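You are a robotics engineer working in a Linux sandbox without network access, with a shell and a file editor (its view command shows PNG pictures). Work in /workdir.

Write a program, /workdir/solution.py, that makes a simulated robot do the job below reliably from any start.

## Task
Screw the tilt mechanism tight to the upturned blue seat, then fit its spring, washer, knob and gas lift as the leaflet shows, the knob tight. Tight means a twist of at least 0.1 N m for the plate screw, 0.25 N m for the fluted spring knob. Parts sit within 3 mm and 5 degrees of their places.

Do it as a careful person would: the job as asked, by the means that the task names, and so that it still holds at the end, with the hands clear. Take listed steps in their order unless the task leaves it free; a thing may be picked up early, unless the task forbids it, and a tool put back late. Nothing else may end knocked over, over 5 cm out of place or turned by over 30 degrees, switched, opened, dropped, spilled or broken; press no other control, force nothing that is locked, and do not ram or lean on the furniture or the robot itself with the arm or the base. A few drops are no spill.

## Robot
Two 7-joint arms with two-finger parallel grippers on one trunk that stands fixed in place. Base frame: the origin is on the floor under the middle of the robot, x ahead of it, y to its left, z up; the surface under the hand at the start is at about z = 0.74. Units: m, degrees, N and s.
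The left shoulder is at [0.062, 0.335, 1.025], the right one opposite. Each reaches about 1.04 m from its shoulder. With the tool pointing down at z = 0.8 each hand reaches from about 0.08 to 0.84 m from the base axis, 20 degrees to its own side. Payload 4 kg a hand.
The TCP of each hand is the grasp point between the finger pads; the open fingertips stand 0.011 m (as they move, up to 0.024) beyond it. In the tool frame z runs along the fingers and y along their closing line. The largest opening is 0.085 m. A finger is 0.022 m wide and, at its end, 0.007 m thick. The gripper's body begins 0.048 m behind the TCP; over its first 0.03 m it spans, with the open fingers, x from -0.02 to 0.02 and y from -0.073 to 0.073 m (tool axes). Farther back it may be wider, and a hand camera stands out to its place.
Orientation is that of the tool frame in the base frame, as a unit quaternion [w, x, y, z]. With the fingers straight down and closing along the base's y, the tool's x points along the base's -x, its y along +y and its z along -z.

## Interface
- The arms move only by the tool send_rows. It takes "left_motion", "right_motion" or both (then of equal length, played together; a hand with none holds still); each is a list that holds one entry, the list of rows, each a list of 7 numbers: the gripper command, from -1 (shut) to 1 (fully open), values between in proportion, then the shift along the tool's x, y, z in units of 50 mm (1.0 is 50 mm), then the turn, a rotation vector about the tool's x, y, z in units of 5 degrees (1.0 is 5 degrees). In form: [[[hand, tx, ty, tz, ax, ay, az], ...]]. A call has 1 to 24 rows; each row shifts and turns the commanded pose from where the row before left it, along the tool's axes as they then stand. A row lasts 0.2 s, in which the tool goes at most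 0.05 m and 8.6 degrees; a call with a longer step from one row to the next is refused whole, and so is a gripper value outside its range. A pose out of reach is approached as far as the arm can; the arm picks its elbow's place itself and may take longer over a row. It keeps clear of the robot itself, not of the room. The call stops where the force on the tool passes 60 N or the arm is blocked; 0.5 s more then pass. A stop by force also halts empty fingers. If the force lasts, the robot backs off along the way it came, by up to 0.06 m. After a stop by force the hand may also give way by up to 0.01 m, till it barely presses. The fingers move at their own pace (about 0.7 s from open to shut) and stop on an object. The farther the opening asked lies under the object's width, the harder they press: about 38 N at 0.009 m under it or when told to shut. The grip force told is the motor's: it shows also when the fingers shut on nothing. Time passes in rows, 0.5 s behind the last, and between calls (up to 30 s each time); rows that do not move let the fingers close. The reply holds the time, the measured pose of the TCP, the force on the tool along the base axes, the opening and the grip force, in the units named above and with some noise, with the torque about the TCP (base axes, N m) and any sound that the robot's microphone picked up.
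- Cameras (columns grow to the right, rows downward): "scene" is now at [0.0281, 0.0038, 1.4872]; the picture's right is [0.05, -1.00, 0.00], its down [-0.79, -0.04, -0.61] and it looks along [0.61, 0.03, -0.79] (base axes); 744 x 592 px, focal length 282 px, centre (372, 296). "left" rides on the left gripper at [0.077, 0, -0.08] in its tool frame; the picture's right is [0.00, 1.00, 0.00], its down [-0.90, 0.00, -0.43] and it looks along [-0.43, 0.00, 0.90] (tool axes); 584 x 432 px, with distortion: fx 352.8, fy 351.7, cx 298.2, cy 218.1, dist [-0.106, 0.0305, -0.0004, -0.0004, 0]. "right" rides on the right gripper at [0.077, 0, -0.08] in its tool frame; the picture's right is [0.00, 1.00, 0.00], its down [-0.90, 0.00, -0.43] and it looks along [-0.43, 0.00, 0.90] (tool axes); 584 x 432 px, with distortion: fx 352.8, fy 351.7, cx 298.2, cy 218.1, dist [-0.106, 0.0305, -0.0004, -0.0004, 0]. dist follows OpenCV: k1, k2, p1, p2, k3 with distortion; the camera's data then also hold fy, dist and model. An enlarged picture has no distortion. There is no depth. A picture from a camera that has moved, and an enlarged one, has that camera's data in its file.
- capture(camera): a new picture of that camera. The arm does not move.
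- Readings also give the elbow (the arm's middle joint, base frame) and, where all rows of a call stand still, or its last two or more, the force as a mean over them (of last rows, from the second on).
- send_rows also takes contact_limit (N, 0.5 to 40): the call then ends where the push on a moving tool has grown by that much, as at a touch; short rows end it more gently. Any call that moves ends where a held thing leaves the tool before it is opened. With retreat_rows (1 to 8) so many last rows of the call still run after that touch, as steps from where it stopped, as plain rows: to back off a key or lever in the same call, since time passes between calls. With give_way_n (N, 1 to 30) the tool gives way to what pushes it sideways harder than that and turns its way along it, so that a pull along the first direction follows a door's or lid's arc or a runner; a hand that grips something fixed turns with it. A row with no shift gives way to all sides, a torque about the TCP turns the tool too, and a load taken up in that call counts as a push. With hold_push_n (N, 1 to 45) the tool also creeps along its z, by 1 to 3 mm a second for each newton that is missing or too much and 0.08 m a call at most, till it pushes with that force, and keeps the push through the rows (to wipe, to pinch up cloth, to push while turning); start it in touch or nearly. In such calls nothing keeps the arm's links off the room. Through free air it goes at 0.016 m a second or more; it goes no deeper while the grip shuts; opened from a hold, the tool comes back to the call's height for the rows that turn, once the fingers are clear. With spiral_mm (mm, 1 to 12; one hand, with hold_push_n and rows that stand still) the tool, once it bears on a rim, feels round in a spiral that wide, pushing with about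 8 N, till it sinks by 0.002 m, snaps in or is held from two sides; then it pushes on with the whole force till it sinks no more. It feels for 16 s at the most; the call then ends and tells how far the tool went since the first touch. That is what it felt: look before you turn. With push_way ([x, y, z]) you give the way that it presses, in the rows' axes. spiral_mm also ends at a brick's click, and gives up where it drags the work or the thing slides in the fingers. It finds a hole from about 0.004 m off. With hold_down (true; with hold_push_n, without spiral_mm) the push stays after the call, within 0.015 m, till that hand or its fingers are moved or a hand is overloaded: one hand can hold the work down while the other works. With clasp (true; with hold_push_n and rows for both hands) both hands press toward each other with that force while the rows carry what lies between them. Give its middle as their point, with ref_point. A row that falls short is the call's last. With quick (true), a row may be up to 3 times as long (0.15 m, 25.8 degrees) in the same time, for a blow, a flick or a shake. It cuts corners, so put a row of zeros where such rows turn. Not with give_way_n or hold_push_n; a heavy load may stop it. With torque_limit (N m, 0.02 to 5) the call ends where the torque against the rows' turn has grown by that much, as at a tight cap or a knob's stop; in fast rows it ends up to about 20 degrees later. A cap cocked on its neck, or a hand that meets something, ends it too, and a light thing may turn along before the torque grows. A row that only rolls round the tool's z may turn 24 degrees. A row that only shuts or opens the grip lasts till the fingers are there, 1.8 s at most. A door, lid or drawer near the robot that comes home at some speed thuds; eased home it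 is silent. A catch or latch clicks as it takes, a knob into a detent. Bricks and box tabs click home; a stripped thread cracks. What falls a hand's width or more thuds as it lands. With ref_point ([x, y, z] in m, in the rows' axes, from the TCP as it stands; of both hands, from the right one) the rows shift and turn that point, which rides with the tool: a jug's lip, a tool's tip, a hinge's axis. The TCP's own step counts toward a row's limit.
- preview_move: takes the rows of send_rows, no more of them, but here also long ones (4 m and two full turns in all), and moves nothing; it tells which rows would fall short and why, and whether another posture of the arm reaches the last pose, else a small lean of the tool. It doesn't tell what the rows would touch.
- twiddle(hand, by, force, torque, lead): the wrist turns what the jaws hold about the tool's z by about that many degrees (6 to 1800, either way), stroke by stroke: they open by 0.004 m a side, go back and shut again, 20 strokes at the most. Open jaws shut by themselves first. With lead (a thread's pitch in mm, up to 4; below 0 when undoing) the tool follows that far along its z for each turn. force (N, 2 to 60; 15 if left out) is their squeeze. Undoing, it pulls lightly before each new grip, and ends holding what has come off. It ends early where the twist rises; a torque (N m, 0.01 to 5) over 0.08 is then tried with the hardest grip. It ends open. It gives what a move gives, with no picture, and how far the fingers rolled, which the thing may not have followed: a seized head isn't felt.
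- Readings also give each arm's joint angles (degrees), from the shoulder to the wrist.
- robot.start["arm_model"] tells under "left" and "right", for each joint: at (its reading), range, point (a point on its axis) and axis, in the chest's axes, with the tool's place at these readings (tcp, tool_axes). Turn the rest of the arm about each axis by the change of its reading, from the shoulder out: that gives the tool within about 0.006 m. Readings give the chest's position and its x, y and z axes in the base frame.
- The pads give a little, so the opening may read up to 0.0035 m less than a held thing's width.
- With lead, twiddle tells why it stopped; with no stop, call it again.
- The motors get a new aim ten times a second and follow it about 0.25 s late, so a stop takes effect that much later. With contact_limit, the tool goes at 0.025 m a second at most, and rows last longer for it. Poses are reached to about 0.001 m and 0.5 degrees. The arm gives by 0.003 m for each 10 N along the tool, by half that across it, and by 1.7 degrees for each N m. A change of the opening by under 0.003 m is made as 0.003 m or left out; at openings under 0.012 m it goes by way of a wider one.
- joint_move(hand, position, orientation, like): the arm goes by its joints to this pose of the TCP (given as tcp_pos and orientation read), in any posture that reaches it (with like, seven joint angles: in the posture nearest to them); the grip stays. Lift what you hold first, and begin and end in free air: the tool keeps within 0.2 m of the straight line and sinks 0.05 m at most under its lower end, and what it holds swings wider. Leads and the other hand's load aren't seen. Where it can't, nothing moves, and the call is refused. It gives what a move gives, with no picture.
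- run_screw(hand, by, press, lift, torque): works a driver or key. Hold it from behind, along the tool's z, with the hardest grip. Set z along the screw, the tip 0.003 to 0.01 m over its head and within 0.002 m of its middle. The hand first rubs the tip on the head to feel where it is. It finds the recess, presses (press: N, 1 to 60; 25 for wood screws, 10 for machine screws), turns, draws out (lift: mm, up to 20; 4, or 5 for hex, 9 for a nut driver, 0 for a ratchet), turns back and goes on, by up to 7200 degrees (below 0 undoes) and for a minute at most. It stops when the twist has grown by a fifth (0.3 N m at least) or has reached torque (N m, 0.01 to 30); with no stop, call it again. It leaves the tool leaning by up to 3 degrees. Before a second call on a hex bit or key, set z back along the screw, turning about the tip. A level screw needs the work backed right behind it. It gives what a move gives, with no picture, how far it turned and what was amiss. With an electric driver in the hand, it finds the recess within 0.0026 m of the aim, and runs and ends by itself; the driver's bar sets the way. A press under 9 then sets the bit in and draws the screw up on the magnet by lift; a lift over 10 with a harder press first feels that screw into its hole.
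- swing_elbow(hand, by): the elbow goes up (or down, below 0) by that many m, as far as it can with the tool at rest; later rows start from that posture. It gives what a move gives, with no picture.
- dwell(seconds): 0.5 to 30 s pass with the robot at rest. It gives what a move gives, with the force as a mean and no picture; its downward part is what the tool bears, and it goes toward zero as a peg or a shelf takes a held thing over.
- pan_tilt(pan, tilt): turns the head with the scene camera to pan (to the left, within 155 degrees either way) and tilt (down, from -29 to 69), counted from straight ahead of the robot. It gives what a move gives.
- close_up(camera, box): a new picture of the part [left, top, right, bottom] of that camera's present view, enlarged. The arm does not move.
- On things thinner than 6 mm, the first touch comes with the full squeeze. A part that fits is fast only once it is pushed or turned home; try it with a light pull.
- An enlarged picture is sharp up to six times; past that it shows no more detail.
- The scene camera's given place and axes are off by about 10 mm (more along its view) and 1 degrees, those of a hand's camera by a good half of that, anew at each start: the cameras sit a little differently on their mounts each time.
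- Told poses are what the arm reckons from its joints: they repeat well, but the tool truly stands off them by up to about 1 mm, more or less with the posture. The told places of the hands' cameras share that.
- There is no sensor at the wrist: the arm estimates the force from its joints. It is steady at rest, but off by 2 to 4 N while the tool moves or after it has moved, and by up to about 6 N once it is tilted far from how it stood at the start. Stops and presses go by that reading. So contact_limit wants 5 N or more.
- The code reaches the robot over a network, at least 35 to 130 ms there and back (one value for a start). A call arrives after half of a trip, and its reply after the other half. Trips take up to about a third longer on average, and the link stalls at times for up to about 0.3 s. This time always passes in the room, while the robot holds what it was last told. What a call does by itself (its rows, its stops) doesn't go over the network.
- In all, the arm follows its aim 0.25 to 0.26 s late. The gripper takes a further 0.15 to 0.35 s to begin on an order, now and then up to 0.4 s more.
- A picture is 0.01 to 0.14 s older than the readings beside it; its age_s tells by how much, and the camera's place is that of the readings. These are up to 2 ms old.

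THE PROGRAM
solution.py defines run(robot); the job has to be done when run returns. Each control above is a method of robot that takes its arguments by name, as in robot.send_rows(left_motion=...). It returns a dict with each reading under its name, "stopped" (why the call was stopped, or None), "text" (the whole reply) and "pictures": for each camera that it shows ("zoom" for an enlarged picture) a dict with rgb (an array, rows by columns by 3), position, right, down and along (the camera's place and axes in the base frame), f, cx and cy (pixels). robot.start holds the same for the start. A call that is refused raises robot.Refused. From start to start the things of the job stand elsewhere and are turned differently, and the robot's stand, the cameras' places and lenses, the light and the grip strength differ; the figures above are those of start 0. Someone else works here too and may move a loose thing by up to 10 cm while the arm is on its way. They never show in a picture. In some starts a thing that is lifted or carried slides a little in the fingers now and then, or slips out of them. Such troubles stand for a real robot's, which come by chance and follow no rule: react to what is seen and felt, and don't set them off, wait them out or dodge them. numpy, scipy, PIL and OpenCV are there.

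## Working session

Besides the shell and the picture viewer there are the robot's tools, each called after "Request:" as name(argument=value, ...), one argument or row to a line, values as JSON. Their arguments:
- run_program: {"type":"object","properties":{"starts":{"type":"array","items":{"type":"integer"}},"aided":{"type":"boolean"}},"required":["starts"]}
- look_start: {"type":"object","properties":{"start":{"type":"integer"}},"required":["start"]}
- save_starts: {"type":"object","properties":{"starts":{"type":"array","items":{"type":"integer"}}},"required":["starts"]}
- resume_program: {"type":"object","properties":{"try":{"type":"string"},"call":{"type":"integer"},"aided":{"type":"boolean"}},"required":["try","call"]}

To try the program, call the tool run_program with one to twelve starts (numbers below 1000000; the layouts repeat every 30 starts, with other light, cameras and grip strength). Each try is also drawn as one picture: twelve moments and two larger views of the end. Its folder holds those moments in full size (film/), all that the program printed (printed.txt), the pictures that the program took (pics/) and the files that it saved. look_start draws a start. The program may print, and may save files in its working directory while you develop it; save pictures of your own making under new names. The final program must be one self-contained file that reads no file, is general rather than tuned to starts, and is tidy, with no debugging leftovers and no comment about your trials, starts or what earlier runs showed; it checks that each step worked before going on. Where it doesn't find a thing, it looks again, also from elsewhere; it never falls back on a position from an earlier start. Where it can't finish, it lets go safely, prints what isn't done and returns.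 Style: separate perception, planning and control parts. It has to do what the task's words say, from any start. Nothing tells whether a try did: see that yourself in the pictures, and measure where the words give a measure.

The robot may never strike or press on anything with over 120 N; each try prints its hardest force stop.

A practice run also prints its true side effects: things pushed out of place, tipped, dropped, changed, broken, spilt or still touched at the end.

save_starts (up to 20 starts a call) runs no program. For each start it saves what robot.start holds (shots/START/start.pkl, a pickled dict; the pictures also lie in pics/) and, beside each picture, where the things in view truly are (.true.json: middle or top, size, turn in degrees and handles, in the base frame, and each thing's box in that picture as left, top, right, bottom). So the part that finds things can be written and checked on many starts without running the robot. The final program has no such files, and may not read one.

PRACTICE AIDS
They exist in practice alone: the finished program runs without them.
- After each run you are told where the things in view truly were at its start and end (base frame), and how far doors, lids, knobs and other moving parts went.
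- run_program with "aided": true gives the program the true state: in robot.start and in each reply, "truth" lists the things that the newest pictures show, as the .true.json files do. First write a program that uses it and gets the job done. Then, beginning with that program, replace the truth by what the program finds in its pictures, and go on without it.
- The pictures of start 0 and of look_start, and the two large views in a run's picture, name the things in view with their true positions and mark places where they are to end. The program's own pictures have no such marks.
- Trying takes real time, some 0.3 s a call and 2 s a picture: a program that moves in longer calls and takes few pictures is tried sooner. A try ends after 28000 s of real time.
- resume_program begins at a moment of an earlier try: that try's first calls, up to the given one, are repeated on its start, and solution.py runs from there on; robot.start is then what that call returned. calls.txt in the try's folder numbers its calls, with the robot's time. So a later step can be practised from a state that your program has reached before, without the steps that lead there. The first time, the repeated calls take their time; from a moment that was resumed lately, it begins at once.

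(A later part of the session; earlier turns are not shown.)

View /workdir/pics/s.png

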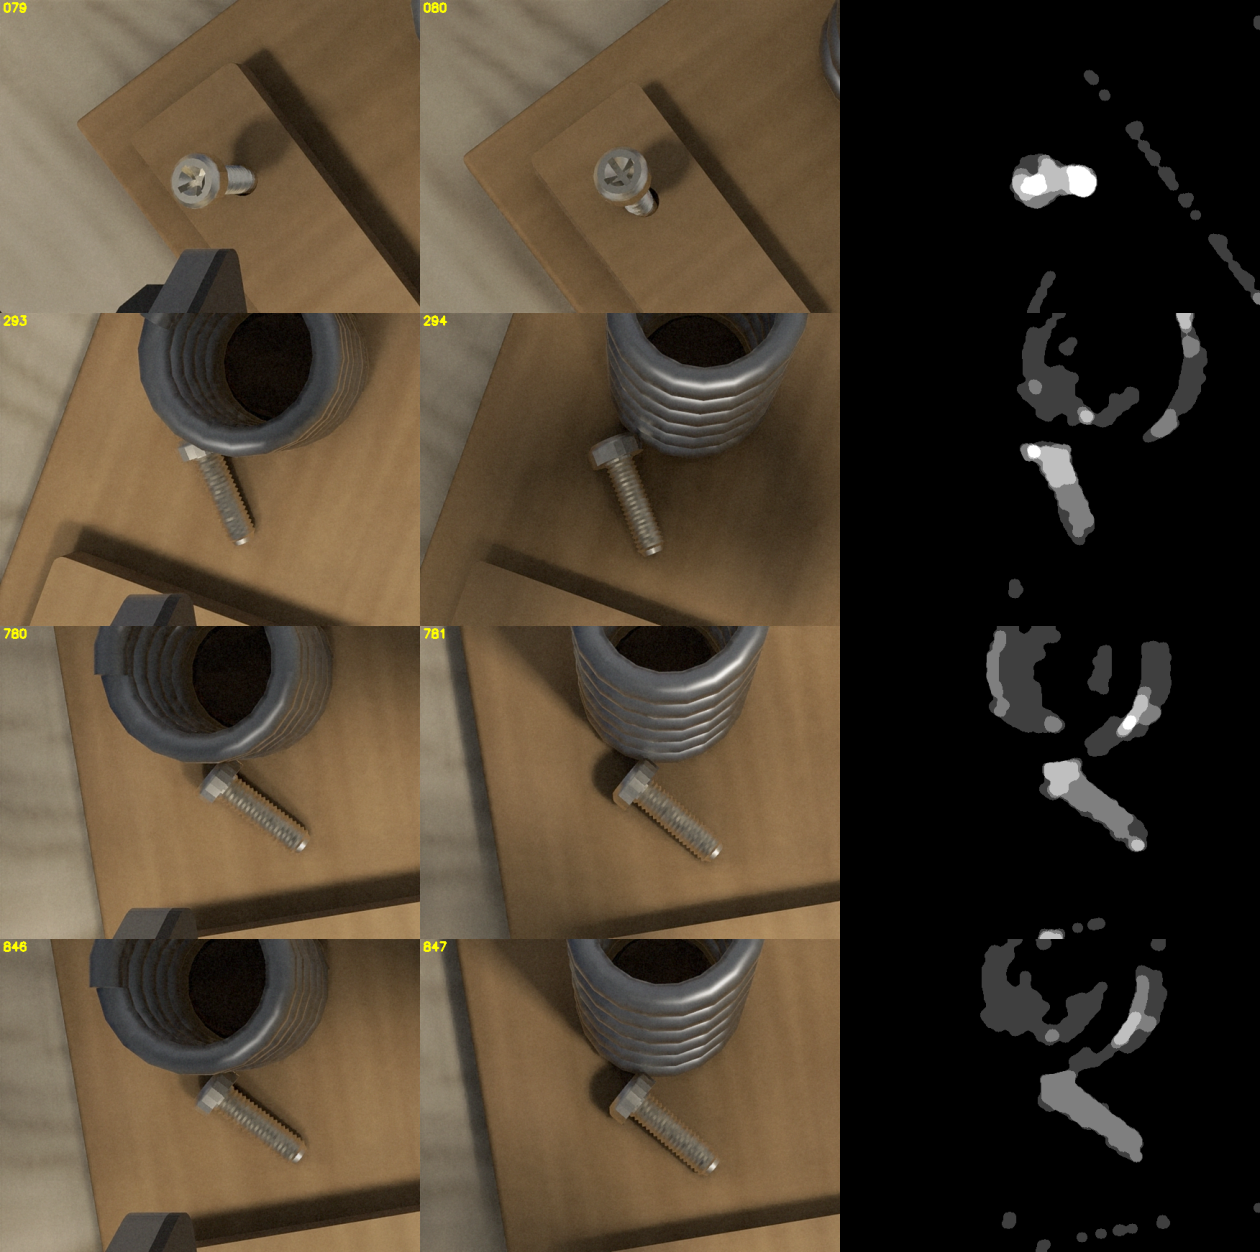

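```bash
cd /workdir && ls && wc -l src/*.py && cat src/b4_find.py
```

```text
__pycache__
build.sh
dev
old
pics
runs
shots
solution.py
src
start0
tab.py
   222 src/a1_geometry.py
    34 src/a2_shapes.py
   247 src/b1_view.py
    44 src/b2_calibrate.py
   215 src/b3_models.py
   362 src/b4_find.py
    93 src/c1_kin.py
   221 src/c2_world.py
   224 src/c3_grips.py
   179 src/d_control.py
   387 src/e_worker.py
   637 src/f_job.py
  2865 total


# ---- Finding things: by colour first, then by their edges ----

def colour_score(views, kind, places, rotation):
    """How well the pictures' colours suit the thing with its origin at each of the places."""
    total = 0
    for points, feature, weight in kind.marks:
        spots = places[..., None, :] + points @ rotation.T
        value = seen = 0
        for view in views:
            uv = view.project(spots)
            inside = view.inside(uv)
            value = value + (sample(view.feature(feature, places.mean((0, 1))), uv) * inside).sum(-1)
            seen = seen + inside.sum(-1)
        total = total + weight * value / np.maximum(seen, 0.7 * len(points) * (weight > 0) + 1e-6)
    return total


def likely_poses(views, kind, places, rotations, count=1, apart=3):
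    """The best places of a grid by colour, each with its best rotation and its score."""
    scores = np.array([colour_score(views, kind, places, rotation) for rotation in rotations])
    best = scores.max(0)
    peaks = np.argwhere(best >= ndimage.maximum_filter(best, 2 * apart + 1))
    chosen = []
    for i, j in sorted(peaks.tolist(), key=lambda cell: -best[tuple(cell)]):
        if len(chosen) < count and all(max(abs(i - a), abs(j - b)) > apart for a, b in chosen):
            chosen.append((i, j))
    return [(Pose(places[i, j], rotations[scores[:, i, j].argmax()]), float(best[i, j]))
            for i, j in chosen]


def try_poses(views, outline, poses, offsets, cell):
    """Each pose at the one of the offsets where its outline meets most edges, best first."""
    totals = np.zeros((len(poses), len(offsets)))
    normals = np.array([heading(22.5 * k)[:2] for k in range(8)])
    for view in views:
        outlines = [placed(outline(pose.inverse()(view.eye)), pose) for pose in poses]
        anchor = view.middle_of(outlines[0][:, :3])
        pitch = view.pixels(cell, anchor)
        shifts = np.round((view.project(anchor + offsets) - view.project(anchor)) / pitch).astype(int)
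        traces = [trace(view, lines) for lines in outlines]
        cells = [np.round(uv.clip(-view.size, 2 * view.size) / pitch).astype(int) for uv, _, _ in traces]
        low = np.vstack(cells).min(0) + shifts.min(0)
        size = np.vstack(cells).max(0) + shifts.max(0) + 1 - low
        uv = (np.stack(np.indices(size), -1) + low) * pitch
        steps = [np.tanh(view.contrast(uv, normal, False, 0.45 * pitch) / 0.15) for normal in normals]
        merit = np.array([steps[k] - 0.5 * steps[k - 4] for k in range(8)])
        windows = np.lib.stride_tricks.sliding_window_view(merit, np.ptp(shifts, axis=0) + 1, (1, 2))
        for total, at, (_, normal, _) in zip(totals, cells, traces):
            ways = np.round(np.degrees(np.arctan2(normal[:, 1], normal[:, 0])) / 22.5).astype(int)
            scores = windows[(ways % 8, *(at + shifts.min(0) - low).T)].sum(0)
            total += scores[tuple((shifts - shifts.min(0)).T)] / np.sqrt(len(at))
    order = np.argsort(-totals.max(1))
    return [poses[k].shifted(offsets[totals[k].argmax()]) for k in order]


def edge_merit(view, lines, width, full):
    """For each sample of outlines, how much better the edges run along it than across it."""
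    uv, normal, _ = trace(view, lines)
    along, square = (np.tanh(view.contrast(uv, way, False, width) / full)
                     for way in (normal, normal[..., ::-1] * [1, -1]))
    return along - 0.5 * square


def try_shifts(views, outline, pose, offsets, cell):
    """The pose at the one of the offsets where its outline, in true perspective, meets most edges."""
    total = 0
    for view in views:
        lines = placed(outline(pose.inverse()(view.eye)), pose)
        width = 0.45 * view.pixels(cell, view.middle_of(lines[:, :3]))
        shifted = lines + np.pad(offsets, ((0, 0), (0, 6)))[:, None]
        total = total + edge_merit(view, shifted, width, 0.15).sum(1)
    return pose.shifted(offsets[total.argmax()])


def box_offsets(half, pitch):
    ticks = [np.arange(-round(h / pitch), round(h / pitch) + 1) * pitch for h in half]
    return np.array(list(itertools.product(*ticks)))


def fit_pose(views, outline, pose, spread, reaches, pivot=None):
    """Refines a pose within a spread (mm and degrees, about the pivot's axes) and reaches (mm)."""
    pivot = pivot or pose
    inner = pivot.inverse() @ pose
    local = {view: placed(outline(pose.inverse()(view.eye)), inner) for view in views}
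    spread = np.maximum(spread, 1e-3) * np.repeat([MM, np.radians(1)], 3)
    x, _ = fit_outline(views, lambda x, view: placed(local[view], pivot.nudged(x)),
                       np.zeros(6), spread, np.array(reaches) * MM, 0.15)
    return pivot.nudged(x) @ inner


def evidence(views, outline, pose, blur):
    """How much better the edges run along the outline than across it: mean and weighted sum."""
    merits = []
    for view in views:
        lines = placed(outline(pose.inverse()(view.eye)), pose)
        width = view.pixels(blur, view.middle_of(lines[:, :3]))
        merits.append(edge_merit(view, lines, width, 0.12)[view.shows(lines[:, :3])])
    merits = np.concatenate(merits)
    return merits.sum() / max(len(merits), 20), merits.sum() / np.sqrt(max(len(merits), 20))


def leaning(kind, middle, axis):
    """The pose of a round thing from its middle and its axis."""
    rotation = swing(UP, axis)
    return Pose(middle - rotation @ kind.middle, rotation)


def axes_at(tilts, step):
    """Directions at the given tilts from upright, about step degrees apart."""
    counts = [max(round(360 * np.sin(np.radians(tilt)) / step), 1) for tilt in tilts]
    return [turn(UP, 360 * k / count) @ turn(Y, tilt) @ UP
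            for tilt, count in zip(tilts, counts) for k in range(count)]


def above(kind, height):
    """The outline of a thing that stands in a holder of that height."""
    def outline(eye):
        whole = kind.outline(eye)
        return whole[whole[:, 2] > height]
    return outline


def find_level(views, kind, guess, half, yaw, outline=None, by_colour=True):
    """The pose of a thing that stands level near the guess, and its evidence."""
    outline, pose, cell = outline or kind.outline, guess, 2 * MM
    if by_colour and kind is not SEAT:
        rotations = [turn(UP, a) @ guess.R for a in np.linspace(-yaw, yaw, 2 * (yaw // 5) + 1)]
        pose = likely_poses(views, kind, grid(guess.p, half, half, 2 * cell), rotations)[0][0]
        half, yaw = 0.024, min(yaw, 8)
    step = np.degrees(1.5 * cell / norm(kind.skin[:, :2]).max())
    angles = np.linspace(-yaw, yaw, 2 * round(yaw / step) + 1)
    poses = [pose.turned(turn(UP, a), pose.p) for a in angles]
    pose = try_poses(views, outline, poses, box_offsets([half, half, 0], cell), cell)[0]
    results = []
    for pose in (pose, try_shifts(views, outline, pose, box_offsets([0.036, 0.036, 0], cell), cell)):
        for reaches in ([4, 2.5], [1.5, 1]):
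            pose = fit_pose(views, outline, pose, [5, 5, 1, 0, 0, min(yaw, 3)], reaches)
        pose = Pose(level(pose.p, guess.p[2]), turn(UP, pose.yaw))
        results.append((pose, evidence(views, outline, pose, 1.0 * MM)[0]))
    return max(results, key=lambda result: result[1])


def find_flat(views, guess, outline, finer=None):
    """The exact pose of the seat or the plate from close views, and its evidence."""
    pose = guess
    for half in (0.012, 0.003):
        poses = [pose.turned(turn(UP, a), pose.p) for a in np.linspace(-350, 350, 13) * half]
        pose = try_poses(views, outline, poses, box_offsets([half, half, 0], MM), MM)[0]
    for model, reaches in ((outline, [2, 1, 0.6]), (finer or outline, [0.6, 0.45, 0.35])):
        pose = fit_pose(views, model, pose, [3, 3, 0, 0, 0, 1], reaches)
    return (Pose(level(pose.p, guess.p[2]), turn(UP, pose.yaw)),
            evidence(views, outline, pose, 0.25 * MM)[0])


def find_near(views, outline, pose, half, cell):
    """The pose, shifted by up to half (mm along the base's axes) onto the edges, and its evidence."""
    if not views:
        return pose, 0.0
    pose = try_shifts(views, outline, pose, box_offsets(np.array(half) * MM, cell * MM), cell * MM)
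    pose = fit_pose(views, outline, pose, np.r_[np.minimum(half, 1.5), 0, 0, 0],
                    cell * np.array([1.6, 1, 0.6]), Pose(pose.p))
    return pose, evidence(views, outline, pose, 0.3 * cell * MM)[0]


def find_hole(views, mechanism, hole, empty=True):
    """The plate's pose near one of its holes; the height comes from the weave of the seat."""
    points = grid(mechanism(hole), 0.045, 0.045, 0.7 * MM).reshape(-1, 3)
    points = points[distance(moved(MECHANISM.shape, mechanism), points) > 0.008]
    for view in views:
        points = points[view.shows(points)]
    rises = np.arange(-30, 31) * 0.1 * MM
    if len(views) == 2 and len(points) > 300:
        a, b = (view.weave(points + rises[:, None, None] * UP) for view in views)
        match = (a * b).sum(1) / (norm(a) * norm(b) + 1e-9)
        mechanism = mechanism.shifted(rises[match.argmax()] * UP * (match.max() > 0.25))
    if not empty:
        views = [view.without(moved(drum(7.5, 3, 14), Pose(mechanism(hole)))) for view in views]
    return find_near(views, lambda eye: corner_edges(eye, hole, empty), mechanism, [8, 8, 0], 0.8)


def find_weave(bare_views, bare_seat, views, mechanism):
    """The seat's pose under the mechanism, from how its weave lay round the near holes, or None."""
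    pitch, reach, bores = 0.2 * MM, 100, []

    def overlap(a, b):
        middle = tuple(slice(n // 2 - reach, n // 2 + reach + 1) for n in a.shape)
        return signal.correlate(b, a, "same", "fft")[middle]

    for bare, view, hole in zip(bare_views, views, HOLES[2:]):
        patch = grid(hole, 0.045, 0.045, pitch)
        old = bare.weave(bare_seat(patch)).astype(float)
        new = view.without(grown(moved(MECHANISM.shape, mechanism), 2 * MM)).weave(mechanism(patch))
        power = overlap(old ** 2, 1.0 * (new != 0)) * overlap(1.0 * (old != 0), new ** 2)
        match = overlap(old, new) / np.sqrt(np.maximum(power, 0.1 * power.max() + 1e-9))
        if match.max() < 0.56:
            return None
        shift = pitch * (np.array(np.unravel_index(match.argmax(), match.shape)) - reach)
        bores.append(mechanism(hole + level(shift, 0)))
    axes = turn(UP, bearing(bores[0] - bores[1]) - bearing(HOLES[2] - HOLES[3]))
    return Pose(np.mean(bores, 0) - axes @ HOLES[2:].mean(0), axes)


def find_stud(views, mechanism):
    return find_near(views, stud_edges, mechanism, [8, 8, 1.6], 0.8)


def find_socket(views, mechanism):
    return find_near(views, socket_edges, mechanism, [8, 8, 1.6], 0.8)


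def settle(views, masks, kind, pose, spread, outline=None, pivot=None):
    """Fits a round thing, first to its silhouette: the pose, its evidence and how much is seen."""
    outline, step = outline or kind.outline, kind.spacing / MM
    for pictures, reaches in ((masks, [1.2, 0.7]), (masks, [0.45]), (views, [0.5, 0.4, 0.27])):
        pose = fit_pose(pictures, outline, pose, spread, step * np.array(reaches),
                        Pose(pose(kind.middle if pivot is None else pivot)))
    fine = evidence(views, outline, pose, 0.12 * kind.spacing)
    coarse = evidence(masks, outline, pose, 0.27 * kind.spacing)
    return pose, (fine[0] + coarse[0]) / 2, (fine[1] + coarse[1]) / 2


def at_tilt(kind, pose, tilt):
    """The pose of a round thing with the same middle and heading at another tilt."""
    return leaning(kind, pose(kind.middle), turn(UP, bearing(pose.axis)) @ turn(Y, tilt) @ UP)


def sunk(kind, pose, ground):
    """How far the thing reaches under the ground, its outermost millimetres not counted."""
    points = pose(kind.skin)
    under = np.min([ground(points + offset) for offset in circle(1.5 * MM, 0, 4)], 0)
    return (under - points[:, 2]).max()


def credit(views, kind, pose, ground):
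    """From 0 to 1, whether a thing stands out of the ground and fills its mask, if any, and no more."""
    if not kind.mask:
        points = pose(kind.skin)
        return ramp(np.mean(points[:, 2] < ground(points) - 4 * MM), 0.3, 0.15)

    def masked(points):
        return np.concatenate([
            sample(view.feature(kind.mask, pose.p), view.project(points))[view.shows(points)]
            for view in views])

    axis = pose(np.linspace(0.08, 0.92, 11)[:, None] * kind.length * UP)
    inside = np.minimum(masked(axis[axis[:, 2] > ground(axis)]) / 0.75, 1)
    outside = masked(pose(kind.middle + np.array(circle(0.8 * kind.width, MM, 12))))
    return (ramp(inside.sum() / max(len(inside), 3 * len(views)), 0.7, 0.95)
            * ramp(outside.sum() / max(len(outside), 1), 0.8, 0.5)
            * ramp(sunk(kind, pose, ground), 0.016, 0.011))


def distinct(poses, count, degrees):
    chosen = []
    for pose in poses:
        if len(chosen) < count and all(angle(pose.axis, other.axis) > degrees for other in chosen):
            chosen.append(pose)
    return chosen


def find_round(views, kind, middle, ground, holes=()):
    """The best pose of a round thing with its middle near a point, and its evidence.

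    Poses that rest plainly on the ground, or in one of the rack's holes, count for more than
    free ones, and those that reach under the ground for less.
    """
    masks = [view.of_feature(kind.mask, middle) for view in views] if kind.mask else views
    poses = [leaning(kind, middle, axis) for axis in axes_at(kind.tilts, 15)]
    cell, play = min(0.8 * kind.spacing, 2 * MM), 2 * kind.spacing / MM
    poses = try_poses(masks, kind.outline, poses, box_offsets([0.008, 0.008, 0.012], cell), cell)
    free = [settle(views, masks, kind, pose, [play] * 3 + [8] * 3) for pose in distinct(poses, 6, 14)]
    free.sort(key=lambda result: -result[2])
    results = [(pose, merit, amount * (1 - 0.3 * ramp(sunk(kind, pose, ground), 2 * MM, 8 * MM)))
               for pose, merit, amount in free]
    for rest in kind.rests:
        for pose in [pose for pose, _, _ in free if abs(pose.tilt - rest) < 25][:2]:
            pose = at_tilt(kind, pose, rest)
            pose = pose.shifted((np.median(ground(pose(kind.skin))) - pose(kind.skin)[:, 2].min()) * UP)
            pose, merit, amount = settle(views, masks, kind, pose, [play, play, 0.4, 0, 0, 8])
            results.append((pose, merit, amount * (1.08 if sunk(kind, pose, ground) < 2 * MM else 0.9)))
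    for hole in holes:
        if norm((hole - middle)[:2]) < 0.015:
            head, offsets = above(kind, 0.009), box_offsets([3 * MM, 3 * MM, 0], cell)
            pose = try_poses(masks, head, [Pose(hole - 0.009 * UP)], offsets, cell)[0]
            pose, merit, amount = settle(views, masks, kind, pose, [1.5, 1.5, 0.4, 2, 2, 0], head, 0.021 * UP)
            results.append((pose, merit, 1.05 * amount))
    shares = [credit(views, kind, pose, ground) for pose, _, _ in results]
    best = int(np.argmax([share * amount for share, (_, _, amount) in zip(shares, results)]))
    return results[best][0], shares[best] * results[best][1]


def find_held(view, kind, pose, pivot):
    """The pose of a held thing that may have slid or swung; its y is the jaws' closing line."""
    cell = min(0.8 * kind.spacing, 1.5 * MM)
    step = np.degrees(2 * cell / kind.length)
    poses = [pose.turned(turn(pose.R[:, 1], a * step) @ turn(pose.R[:, 0], b * step), pose(pivot))
             for a in range(-5, 6) for b in (range(-2, 3) if kind is SCREW else [0])]
    slide = unit(np.cross(pose.R[:, 1], pose(pivot) - view.eye))
    offsets = np.arange(-6, 7)[:, None] * cell * slide
    others = distinct(try_poses([view], kind.outline, poses, offsets, cell), 4, 0.9 * step)
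    doubts = [0.0] + [0.06 + 0.004 * angle(other.axis, pose.axis) for other in others]
    results = []
    for fitted, doubt in zip([pose, *others], doubts):
        for reaches in ([1.5, 1.0], [0.6, 0.4]):
            fitted = fit_pose([view], kind.outline, fitted, [0.18, 0.08, 0.18, 0.25, 0.4, 0],
                              cell / MM * np.array(reaches), fitted @ Pose(pivot))
        results.append((fitted, evidence([view], kind.outline, fitted, 0.2 * cell)[0] - doubt))
    return max(results, key=lambda result: result[1])


def find_sunk(view, kind, pose):
    """The pose of a held thing that may have slid along its own axis, and its evidence."""
    pose = try_shifts([view], kind.outline, pose, np.arange(-36, 21)[:, None] * 0.5 * MM * pose.axis, MM)
    fitted = fit_pose([view], kind.outline, pose, [0.3, 0.15, 0.3, 0.3, 0, 0], [2, 1.5, 0.9, 0.6])
    return pose, evidence([view], kind.outline, fitted, 0.3 * MM)[0]


def find_slid(view, kind, pose, pivot):
    """The pose of a tall thing that may have slid or swung far between the jaws, and its evidence."""
    rough = []
    for degrees in range(-36, 37, 4):
        swung = pose.turned(turn(pose.R[:, 1], degrees), pose(pivot))
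        for slide in np.arange(-0.02, kind.length - pivot[2], 0.03):
            slid = try_shifts([view], kind.outline, swung.shifted(-slide * swung.axis),
                              box_offsets([0.004, 0, 0.016], 2 * MM) @ swung.R.T, 2.5 * MM)
            rough.append((evidence([view], kind.outline, slid, 0.8 * MM)[1] * (1 - abs(degrees) / 150), slid))
    results = [find_held(view, kind, slid, slid.inverse()(pose(pivot)))
               for _, slid in sorted(rough, key=lambda result: -result[0])[:3]]
    return max(results, key=lambda result: result[1] - 0.004 * angle(result[0].axis, pose.axis))


def find_bit(views, pose, pivot):
    """The exact pose of the held driver, from the lower edge of its body and the tip of its bit."""
    pivot, bit = pose(pivot), functools.partial(bit_edges, count=12)
    edge = line([-0.017, -0.013, 0.1143], [-0.017, 0.013, 0.1143], 12)
    for half in (0.009, 0.003):
        pose = try_shifts(views[:1], lambda eye: edge, pose,
                          box_offsets([0, 0, 0.007], 0.5 * MM) @ pose.R.T, 1.2 * MM)
        tip = try_shifts(views, bit, pose, box_offsets([half, 0.003, 0], 0.4 * MM) @ pose.R.T, 0.9 * MM)
        pose = pose.turned(swing(pose.p - pivot, tip.p - pivot), pivot)
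    return pose, evidence(views[1:], bit, pose, 0.3 * MM)[0]


def lying(body, way, tilt=90, roll=0):
    """The pose of a tall thing with the middle of its body at a point and its top toward a way."""
    axes = turn(UP, way) @ turn(Y, tilt) @ turn(UP, roll)
    return Pose(body - axes @ BODY, axes)


def find_lying(views, kind, body, way):
    """The pose of a fallen thing that lies about there and either way round, and its evidence."""
    poses = [lying(body, way + ends + aside, tilt, roll) for ends in (0, 180) for aside in range(-15, 16, 5)
             for tilt in range(60, 121, 6) for roll in kind.rests]
    poses = try_poses(views, kind.outline, poses, box_offsets([0.021, 0.021, 0.036], 3 * MM), 3 * MM)
    results = []
    for pose in distinct(poses, 6, 4):
        for reaches in ([6, 4], [3, 2], [1.5, 1]):
            pose = fit_pose(views, kind.outline, pose, [4, 4, 6, 3, 3, 15], reaches, pose @ Pose(BODY))
        results.append((pose, evidence(views, kind.outline, pose, 0.8 * MM)[0]))
    return max(results, key=lambda result: result[1])
```

```bash
cd /workdir && cat src/b1_view.py && cat /tmp/t11.py && cat /tmp/t14.py && cat dev/lib1.py
```

```text
# ======================================================================================
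# Perception
# ======================================================================================

TONE = np.array([[1 / 3, 1 / 3, 1 / 3], [-1.0, 0.0, 1.0], [-0.5, 1.0, -0.5]], np.float32)


def camera_pose(picture):
    axes = np.column_stack([picture["right"], picture["down"], picture["along"]])
    return Pose(picture["position"], spin(rotvec(axes)))


def sample(image, uv):
    """Bilinear values of an image at pixel places of any shape."""
    flat = np.asarray(uv, np.float32).reshape(-1, 2)
    padded = np.concatenate([flat, np.zeros((1024 - len(flat) % 1024, 2), np.float32)])
    values = cv2.remap(image, padded.reshape(-1, 1024, 2), None, cv2.INTER_LINEAR,
                       borderMode=cv2.BORDER_REPLICATE)
    return values.reshape(len(padded), -1)[:len(flat)].reshape(uv.shape[:-1] + image.shape[2:])


def ramp(values, zero, one):
    return np.clip((values - zero) / (one - zero), 0, 1)


def disc(radius):
    return cv2.getStructuringElement(cv2.MORPH_ELLIPSE, (2 * round(radius) + 1,) * 2)


class View:
    """An undistorted picture with the pose of its camera."""

    def __init__(self, picture, pose):
        self.rgb = np.asarray(picture["rgb"], np.float32)
        self.pose = pose
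        self.f = picture["f"]
        self.centre = np.array([picture["cx"], picture["cy"]]) - 0.5
        self.size = np.array(self.rgb.shape[1::-1])
        self.tone = np.log(self.rgb + 12.0) @ TONE.T
        self._slopes, self._features = {}, {}
        self.free = np.zeros(self.rgb.shape[:2], np.uint8)
        self.free[2:-2, 2:-2] = 1

    def without(self, shape):
        """The same view with whatever the shape covers left out."""
        view = copy.copy(self)
        view.free = self.free.copy()
        for solid in shape:
            corners = self.project(rims(solid)).clip(-20000, 20000)
            cv2.fillConvexPoly(view.free, cv2.convexHull(corners.astype(np.int32)), 0)
        return view

    @property
    def eye(self):
        return self.pose.p

    def project(self, points):
        local = (np.asarray(points) - self.pose.p) @ self.pose.R
        return self.centre + self.f * local[..., :2] / np.maximum(local[..., 2:], 1e-3)

    def inside(self, uv):
        return sample(self.free, uv) > 0

    def shows(self, points):
        return self.inside(self.project(points))

    def middle_of(self, points):
        """The middle of those of the points that are in view, or else of all."""
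        shown = self.shows(points)
        chosen = points[shown | ~shown.any()]
        return chosen.sum(0) / max(len(chosen), 1)

    def pixels(self, length, point):
        """How many pixels a length spans at the point."""
        return self.f * length / max((np.asarray(point) - self.eye) @ self.pose.axis, 0.02)

    def slopes(self, blur):
        """The change of log colour across a step of that blur: rows, columns, colour by way."""
        blur = max(0.7, round(blur * 2) / 2)
        if blur not in self._slopes:
            soft = cv2.GaussianBlur(self.tone, (0, 0), blur)
            self._slopes[blur] = [cv2.Sobel(soft, cv2.CV_32F, dx, 1 - dx) * (blur * 2.5 / 8)
                                  for dx in (1, 0)]
        return self._slopes[blur]

    def contrast(self, uv, normal, signed, blur):
        """The step in log colour along the normals; signed ones count only dark to light."""
        gx, gy = self.slopes(blur)
        step = sample(gx, uv) * normal[..., :1] + sample(gy, uv) * normal[..., 1:]
        return np.where(signed, np.maximum(step[..., 0], 0), norm(step)) * self.inside(uv)

    def weave(self, points):
        """The faint variations of brightness, as of cloth, at the points; nought out of view."""
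        grain = self.pixels(0.3 * MM, points.reshape(-1, 3).mean(0))
        fine, coarse = (cv2.GaussianBlur(self.tone[..., 0], (0, 0), k * grain) for k in (1, 3))
        uv = self.project(points)
        return sample(np.clip(fine - coarse, -0.02, 0.02), uv) * self.inside(uv)

    def feature(self, name, point):
        """From 0 to 1 for each pixel, how much it looks as the name says."""
        if name not in self._features:
            self._features[name] = self._metal(point) if name == "metal" else self._colour(name)
        return self._features[name]

    def of_feature(self, name, point):
        """The same view with one feature for a picture."""
        view = copy.copy(self)
        view.tone, view._slopes = np.dstack([0.3 * self.feature(name, point)] * 3), {}
        return view

    def _colour(self, name):
        light, blue, green = cv2.split(cv2.GaussianBlur(self.tone, (0, 0), 1.0))
        shade = np.percentile(light, 90) - light
        neutral = ramp(np.abs(blue), 0.45, 0.25)
        return {"blue": ramp(blue, 0.45, 0.7), "brown": ramp(blue, -0.15, -0.75),
                "red": ramp(green, -0.2, -0.4), "grey": neutral * ramp(shade, 0.3, 0.6),
                "black": neutral * ramp(shade, 0.7, 1.3),
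                "white": 0.5 + 0.5 * np.tanh((blue - shade + 0.2) / 0.4)}[name]

    def _metal(self, point):
        """Patches that are crowded with crisp detail, as threads and coils are."""
        detail = cv2.GaussianBlur(self.tone, (0, 0), 1.0) - cv2.GaussianBlur(self.tone, (0, 0), 2.2)
        power = sum(cv2.Sobel(detail, cv2.CV_32F, dx, 1 - dx) ** 2 for dx in (0, 1))
        crisp = np.sqrt((power[..., 0] + 0.5 * power[..., 1]) * np.exp(self.tone[..., 0]))
        crisp = cv2.GaussianBlur(crisp, (0, 0), 0.8)
        gap, core = (disc(self.pixels(size * MM, point)) for size in (0.4, 1.5))
        masks = []
        for threshold in np.median(crisp) * np.array([2.1, 2.6, 3.2, 4.0]):
            mask = cv2.morphologyEx(np.uint8(crisp > threshold), cv2.MORPH_CLOSE, gap)
            mask = cv2.morphologyEx(np.uint8(ndimage.binary_fill_holes(mask)), cv2.MORPH_OPEN, core)
            masks.append(cv2.erode(mask, disc(3)))
        return np.mean(masks, 0, np.float32)


# An outline is an array with a row for each sample of a model's edges: its place, the edge's
# direction, and the way toward the lighter side (zeros where either side may be lighter).

def edges(points, tangents, lighter=(0, 0, 0)):
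    return np.hstack(np.broadcast_arrays(points, tangents, np.asarray(lighter, float)))


def line(a, b, count, lighter=(0, 0, 0)):
    a, b = np.array(a, float), np.array(b, float)
    return edges(a + ((np.arange(count) + 0.5) / count)[:, None] * (b - a), unit(b - a), lighter)


def ring(centre, radius, count, outward=0, start=0.0, span=360.0):
    """A circle about the z axis; outward is 1 where it is lighter outside, -1 inside."""
    a = np.radians(start + span * (np.arange(count) + 0.5) / count)
    radial = np.column_stack([np.cos(a), np.sin(a), 0 * a])
    return edges(np.asarray(centre) + radius * radial, np.cross(UP, radial), outward * radial)


def flanks(centre, radius, low, high, eye, count, top_radius=None):
    """The two contour lines of an upright cylinder or cone, as seen from the eye."""
    top_radius = radius if top_radius is None else top_radius
    offset = (eye - centre) * [1, 1, 0]
    at_eye = radius + (top_radius - radius) * (eye[2] - low) / (high - low)
    half = np.degrees(np.arccos(np.clip(at_eye / max(norm(offset), 1e-6), -1, 1)))
    sides = [heading(bearing(offset) + s * half) for s in (1, -1)]
    return np.vstack([line(level(centre + radius * side, low),
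                           level(centre + top_radius * side, high), count) for side in sides])


def solid_edges(solid, eye, spacing):
    """The rims and contour lines of one upright solid, hidden ones included."""
    middle, half, rounding = solid[:3], solid[12:15], solid[15]
    low, high = middle[2] - half[2], middle[2] + half[2]
    signs = np.array([[1, 1, 0], [-1, 1, 0], [-1, -1, 0], [1, -1, 0]])
    corners = middle + signs * (half - rounding)
    parts = [flanks(corner, rounding, low, high, eye, round(2 * half[2] / spacing))
             for corner in np.unique(corners.round(6), axis=0)]
    for z, k in itertools.product((low, high), range(4)):
        a, b = level(corners[k - 1], z), level(corners[k], z)
        out = rounding * heading(90 * k)
        parts.append(ring(b, rounding, round(rounding * np.pi / 2 / spacing), 0, 90 * k, 90))
        if norm(b - a) > spacing / 2:
            parts.append(line(a + out, b + out, round(norm(b - a) / spacing)))
    return np.vstack(parts)


def placed(outline, pose):
    return np.hstack([pose(outline[:, :3]), outline[:, 3:6] @ pose.R.T, outline[:, 6:] @ pose.R.T])


def trace(view, outline):
    """An outline in the picture: places, normals toward the lighter side, and which are signed."""
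    points = outline[..., :3]
    uv = view.project(points)
    tangent = view.project(points + 1e-4 * outline[..., 3:6]) - uv
    normal = tangent[..., ::-1] * [1, -1] / np.maximum(norm(tangent), 1e-9)[..., None]
    side = ((view.project(points + 1e-4 * outline[..., 6:]) - uv) * normal).sum(-1)
    return uv, normal * np.where(side < 0, -1, 1)[..., None], outline[..., 6:].any(-1)


def support(view, outline, blur, full=0.25):
    """From 0 to 1, how well the picture's edges bear out outlines (any leading shape)."""
    return np.tanh(view.contrast(*trace(view, outline), blur) / full).mean(-1)


def nearest_edges(view, outline, reach, full=0.25):
    """For each sample the clearest edge within reach (pixels): place, normal and weight."""
    uv, normal, signed = trace(view, outline)
    steps = np.linspace(-reach, reach, 2 * int(min(max(reach * 1.5, 4), 12)) + 1)
    places = uv[:, None] + steps[:, None] * normal[:, None]
    profile = view.contrast(places, normal[:, None], signed[:, None], reach / 5)
    peaks = (profile[:, 1:-1] >= profile[:, :-2]) & (profile[:, 1:-1] > profile[:, 2:])
    merit = peaks * np.sqrt(profile[:, 1:-1]) * np.exp(-0.5 * (steps[1:-1] / reach) ** 2)
    best = merit.argmax(1) + 1
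    a, b, c = (profile[np.arange(len(uv)), best + k] for k in (-1, 0, 1))
    fine = np.clip(0.5 * (a - c) / np.minimum(a - 2 * b + c, -1e-9), -0.5, 0.5)
    offset = steps[best] + fine * (steps[1] - steps[0])
    weight = np.tanh(b / full) * (merit.max(1) > 0)
    return uv + offset[:, None] * normal, normal, weight


def fit_outline(views, model, x, spread, reaches, full=0.25):
    """Moves the parameters x until model(x, view) lies on the pictures' edges.

    spread is how far each parameter may plausibly be off, reaches the search widths in metres.
    Returns the parameters and the share of the samples in view that ended on an edge.
    """
    guess, x, spread = np.array(x, float), np.array(x, float), np.array(spread, float)
    for reach in reaches:
        found = []
        for view in views:
            outline = model(x, view)
            width = max(view.pixels(reach, view.middle_of(outline[:, :3])), 2.0)
            found.append((view, width, *nearest_edges(view, outline, width, full)))

        def misses(x):
            return [((view.project(model(x, view)[:, :3]) - uv) * normal).sum(1) / (0.25 * width)
                    for view, width, uv, normal, _ in found]

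        weights = np.concatenate([item[4] for item in found])
        for _ in range(3):
            miss = np.concatenate(misses(x))
            slope = np.column_stack([(np.concatenate(misses(x + 1e-3 * step)) - miss) / 1e-3
                                     for step in np.diag(spread)])
            w = weights / (1 + miss ** 2)
            x = x - spread * np.linalg.solve(slope.T * w @ slope + np.eye(len(x)),
                                             slope.T @ (w * miss) + (x - guess) / spread)
    seen = np.concatenate([view.shows(model(x, view)[:, :3]) for view in views])
    hit = (np.abs(np.concatenate(misses(x))) < 1.5) & (weights > 0.2)
    return x, float((hit & seen).sum() / max(seen.sum(), 0.4 * len(seen)))

exec(open('/workdir/dev/lib1.py').read())
def world_of(run,n):
    f=max([f for f in glob.glob(f'/workdir/runs/{run}/snap*.pkl') if int(re.findall(r'snap(\d+)',f)[0])<=n],key=lambda f:int(re.findall(r'snap(\d+)',f)[0]))
    d=pickle.load(open(f,'rb'));w=World()
    for nm,p,R,a,b,c in d['things']: t=w.add(K[nm],Pose(p,R));t.sure,t.fitted=a,b
    w.fixtures=d['fixtures'];return w
if __name__=='__main__':
  for run,m,V,F,txt in each('04[47]_start*',r'(?P<n>\d+) round (?P<k>knob|washer|spring) v(?P<a>\d+)-(?P<b>\d+) \[(?P<p>[^\]]*)\] from \[(?P<f>[^\]]*)\] q (?P<q>\S+) err \[(?P<e>[^\]]*)\] tilt (?P<t>\S+)'):
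    k=K[m['k']];e=norm(np.array(m['e'].split(),float))
    if float(m['q'])<0.38 or (e<4 and m['t'].endswith('/0') and not run.endswith(('24','26'))): continue
    w=world_of(run,max(int(m['n']),400));pt=(np.array(m['p'].split(),float)+np.array(m['f'].split(),float))*MM
    t=time.time();p,q=find_round(V,k,pt,w.ground)
    P=p(k.skin);print(run,m['k'],m['a'],'old',m['q'],m['e'],m['t'],'new %.2f'%q,err(V,k,p),'%.0f'%p.tilt,'share %.2f'%np.mean(P[:,2]<w.ground(P)-4*MM),'%.1fs'%(time.time()-t),flush=True)
__name__='x';exec(open('/tmp/t11.py').read())
ims=[]
for a in (79,293,780,846):
    V=[load('048_start55','v%03d.pkl'%i)[0] for i in range(a,a+3)]
    ims+=[label(draw(v,gamma=0.8),v.name) for v in V[:2]]+[np.uint8(255*np.clip(V[0].feature('metal',np.array([.54,-.157,.753])),0,1))]
show(ims,3,420)
import re
exec(open('/workdir/dev/env.py').read())
cv2.setNumThreads(1)
NAMES={'seat':'blue task seat','tilt mechanism':'small tilt mechanism','parts board':'knob board','electric driver':'electric cross screwdriver','gas lift':'short gas lift','screw':'plate screw','spring':'tilt spring','washer':'spring washer','knob':'fluted spring knob'}
K={k.name:k for k in list(globals().values())[::-1] if isinstance(k,Kind)}
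def mm(v): return '['+' '.join('%.1f'%x for x in np.ravel(v)*1000)+']'
def err(V,k,pose):
    c=pose(k.middle+(0.04*X if k is MECHANISM else 0));T=[t for t in V[0].d['truth'] or [] if t['name']==NAMES[k.name]]
    return mm(c-min(T,key=lambda t:norm(c-t['centre']))['centre']) if T else '-'
def each(runs,pat):
    for dd in sorted(glob.glob('/workdir/runs/'+runs)):
        run=os.path.basename(dd);txt=open(dd+'/out.txt').read();F={}
        for f in pickle.load(open(dd+'/fits.pkl','rb')): F.setdefault(f[0],[]).append(f)
        for m in re.finditer(pat,txt):
            V=[load(run,'v%03d.pkl'%i)[0] for i in range(int(m['a']),int(m['b'])+1)]
            yield run,m,V,F[int(m['a'])],txt
```

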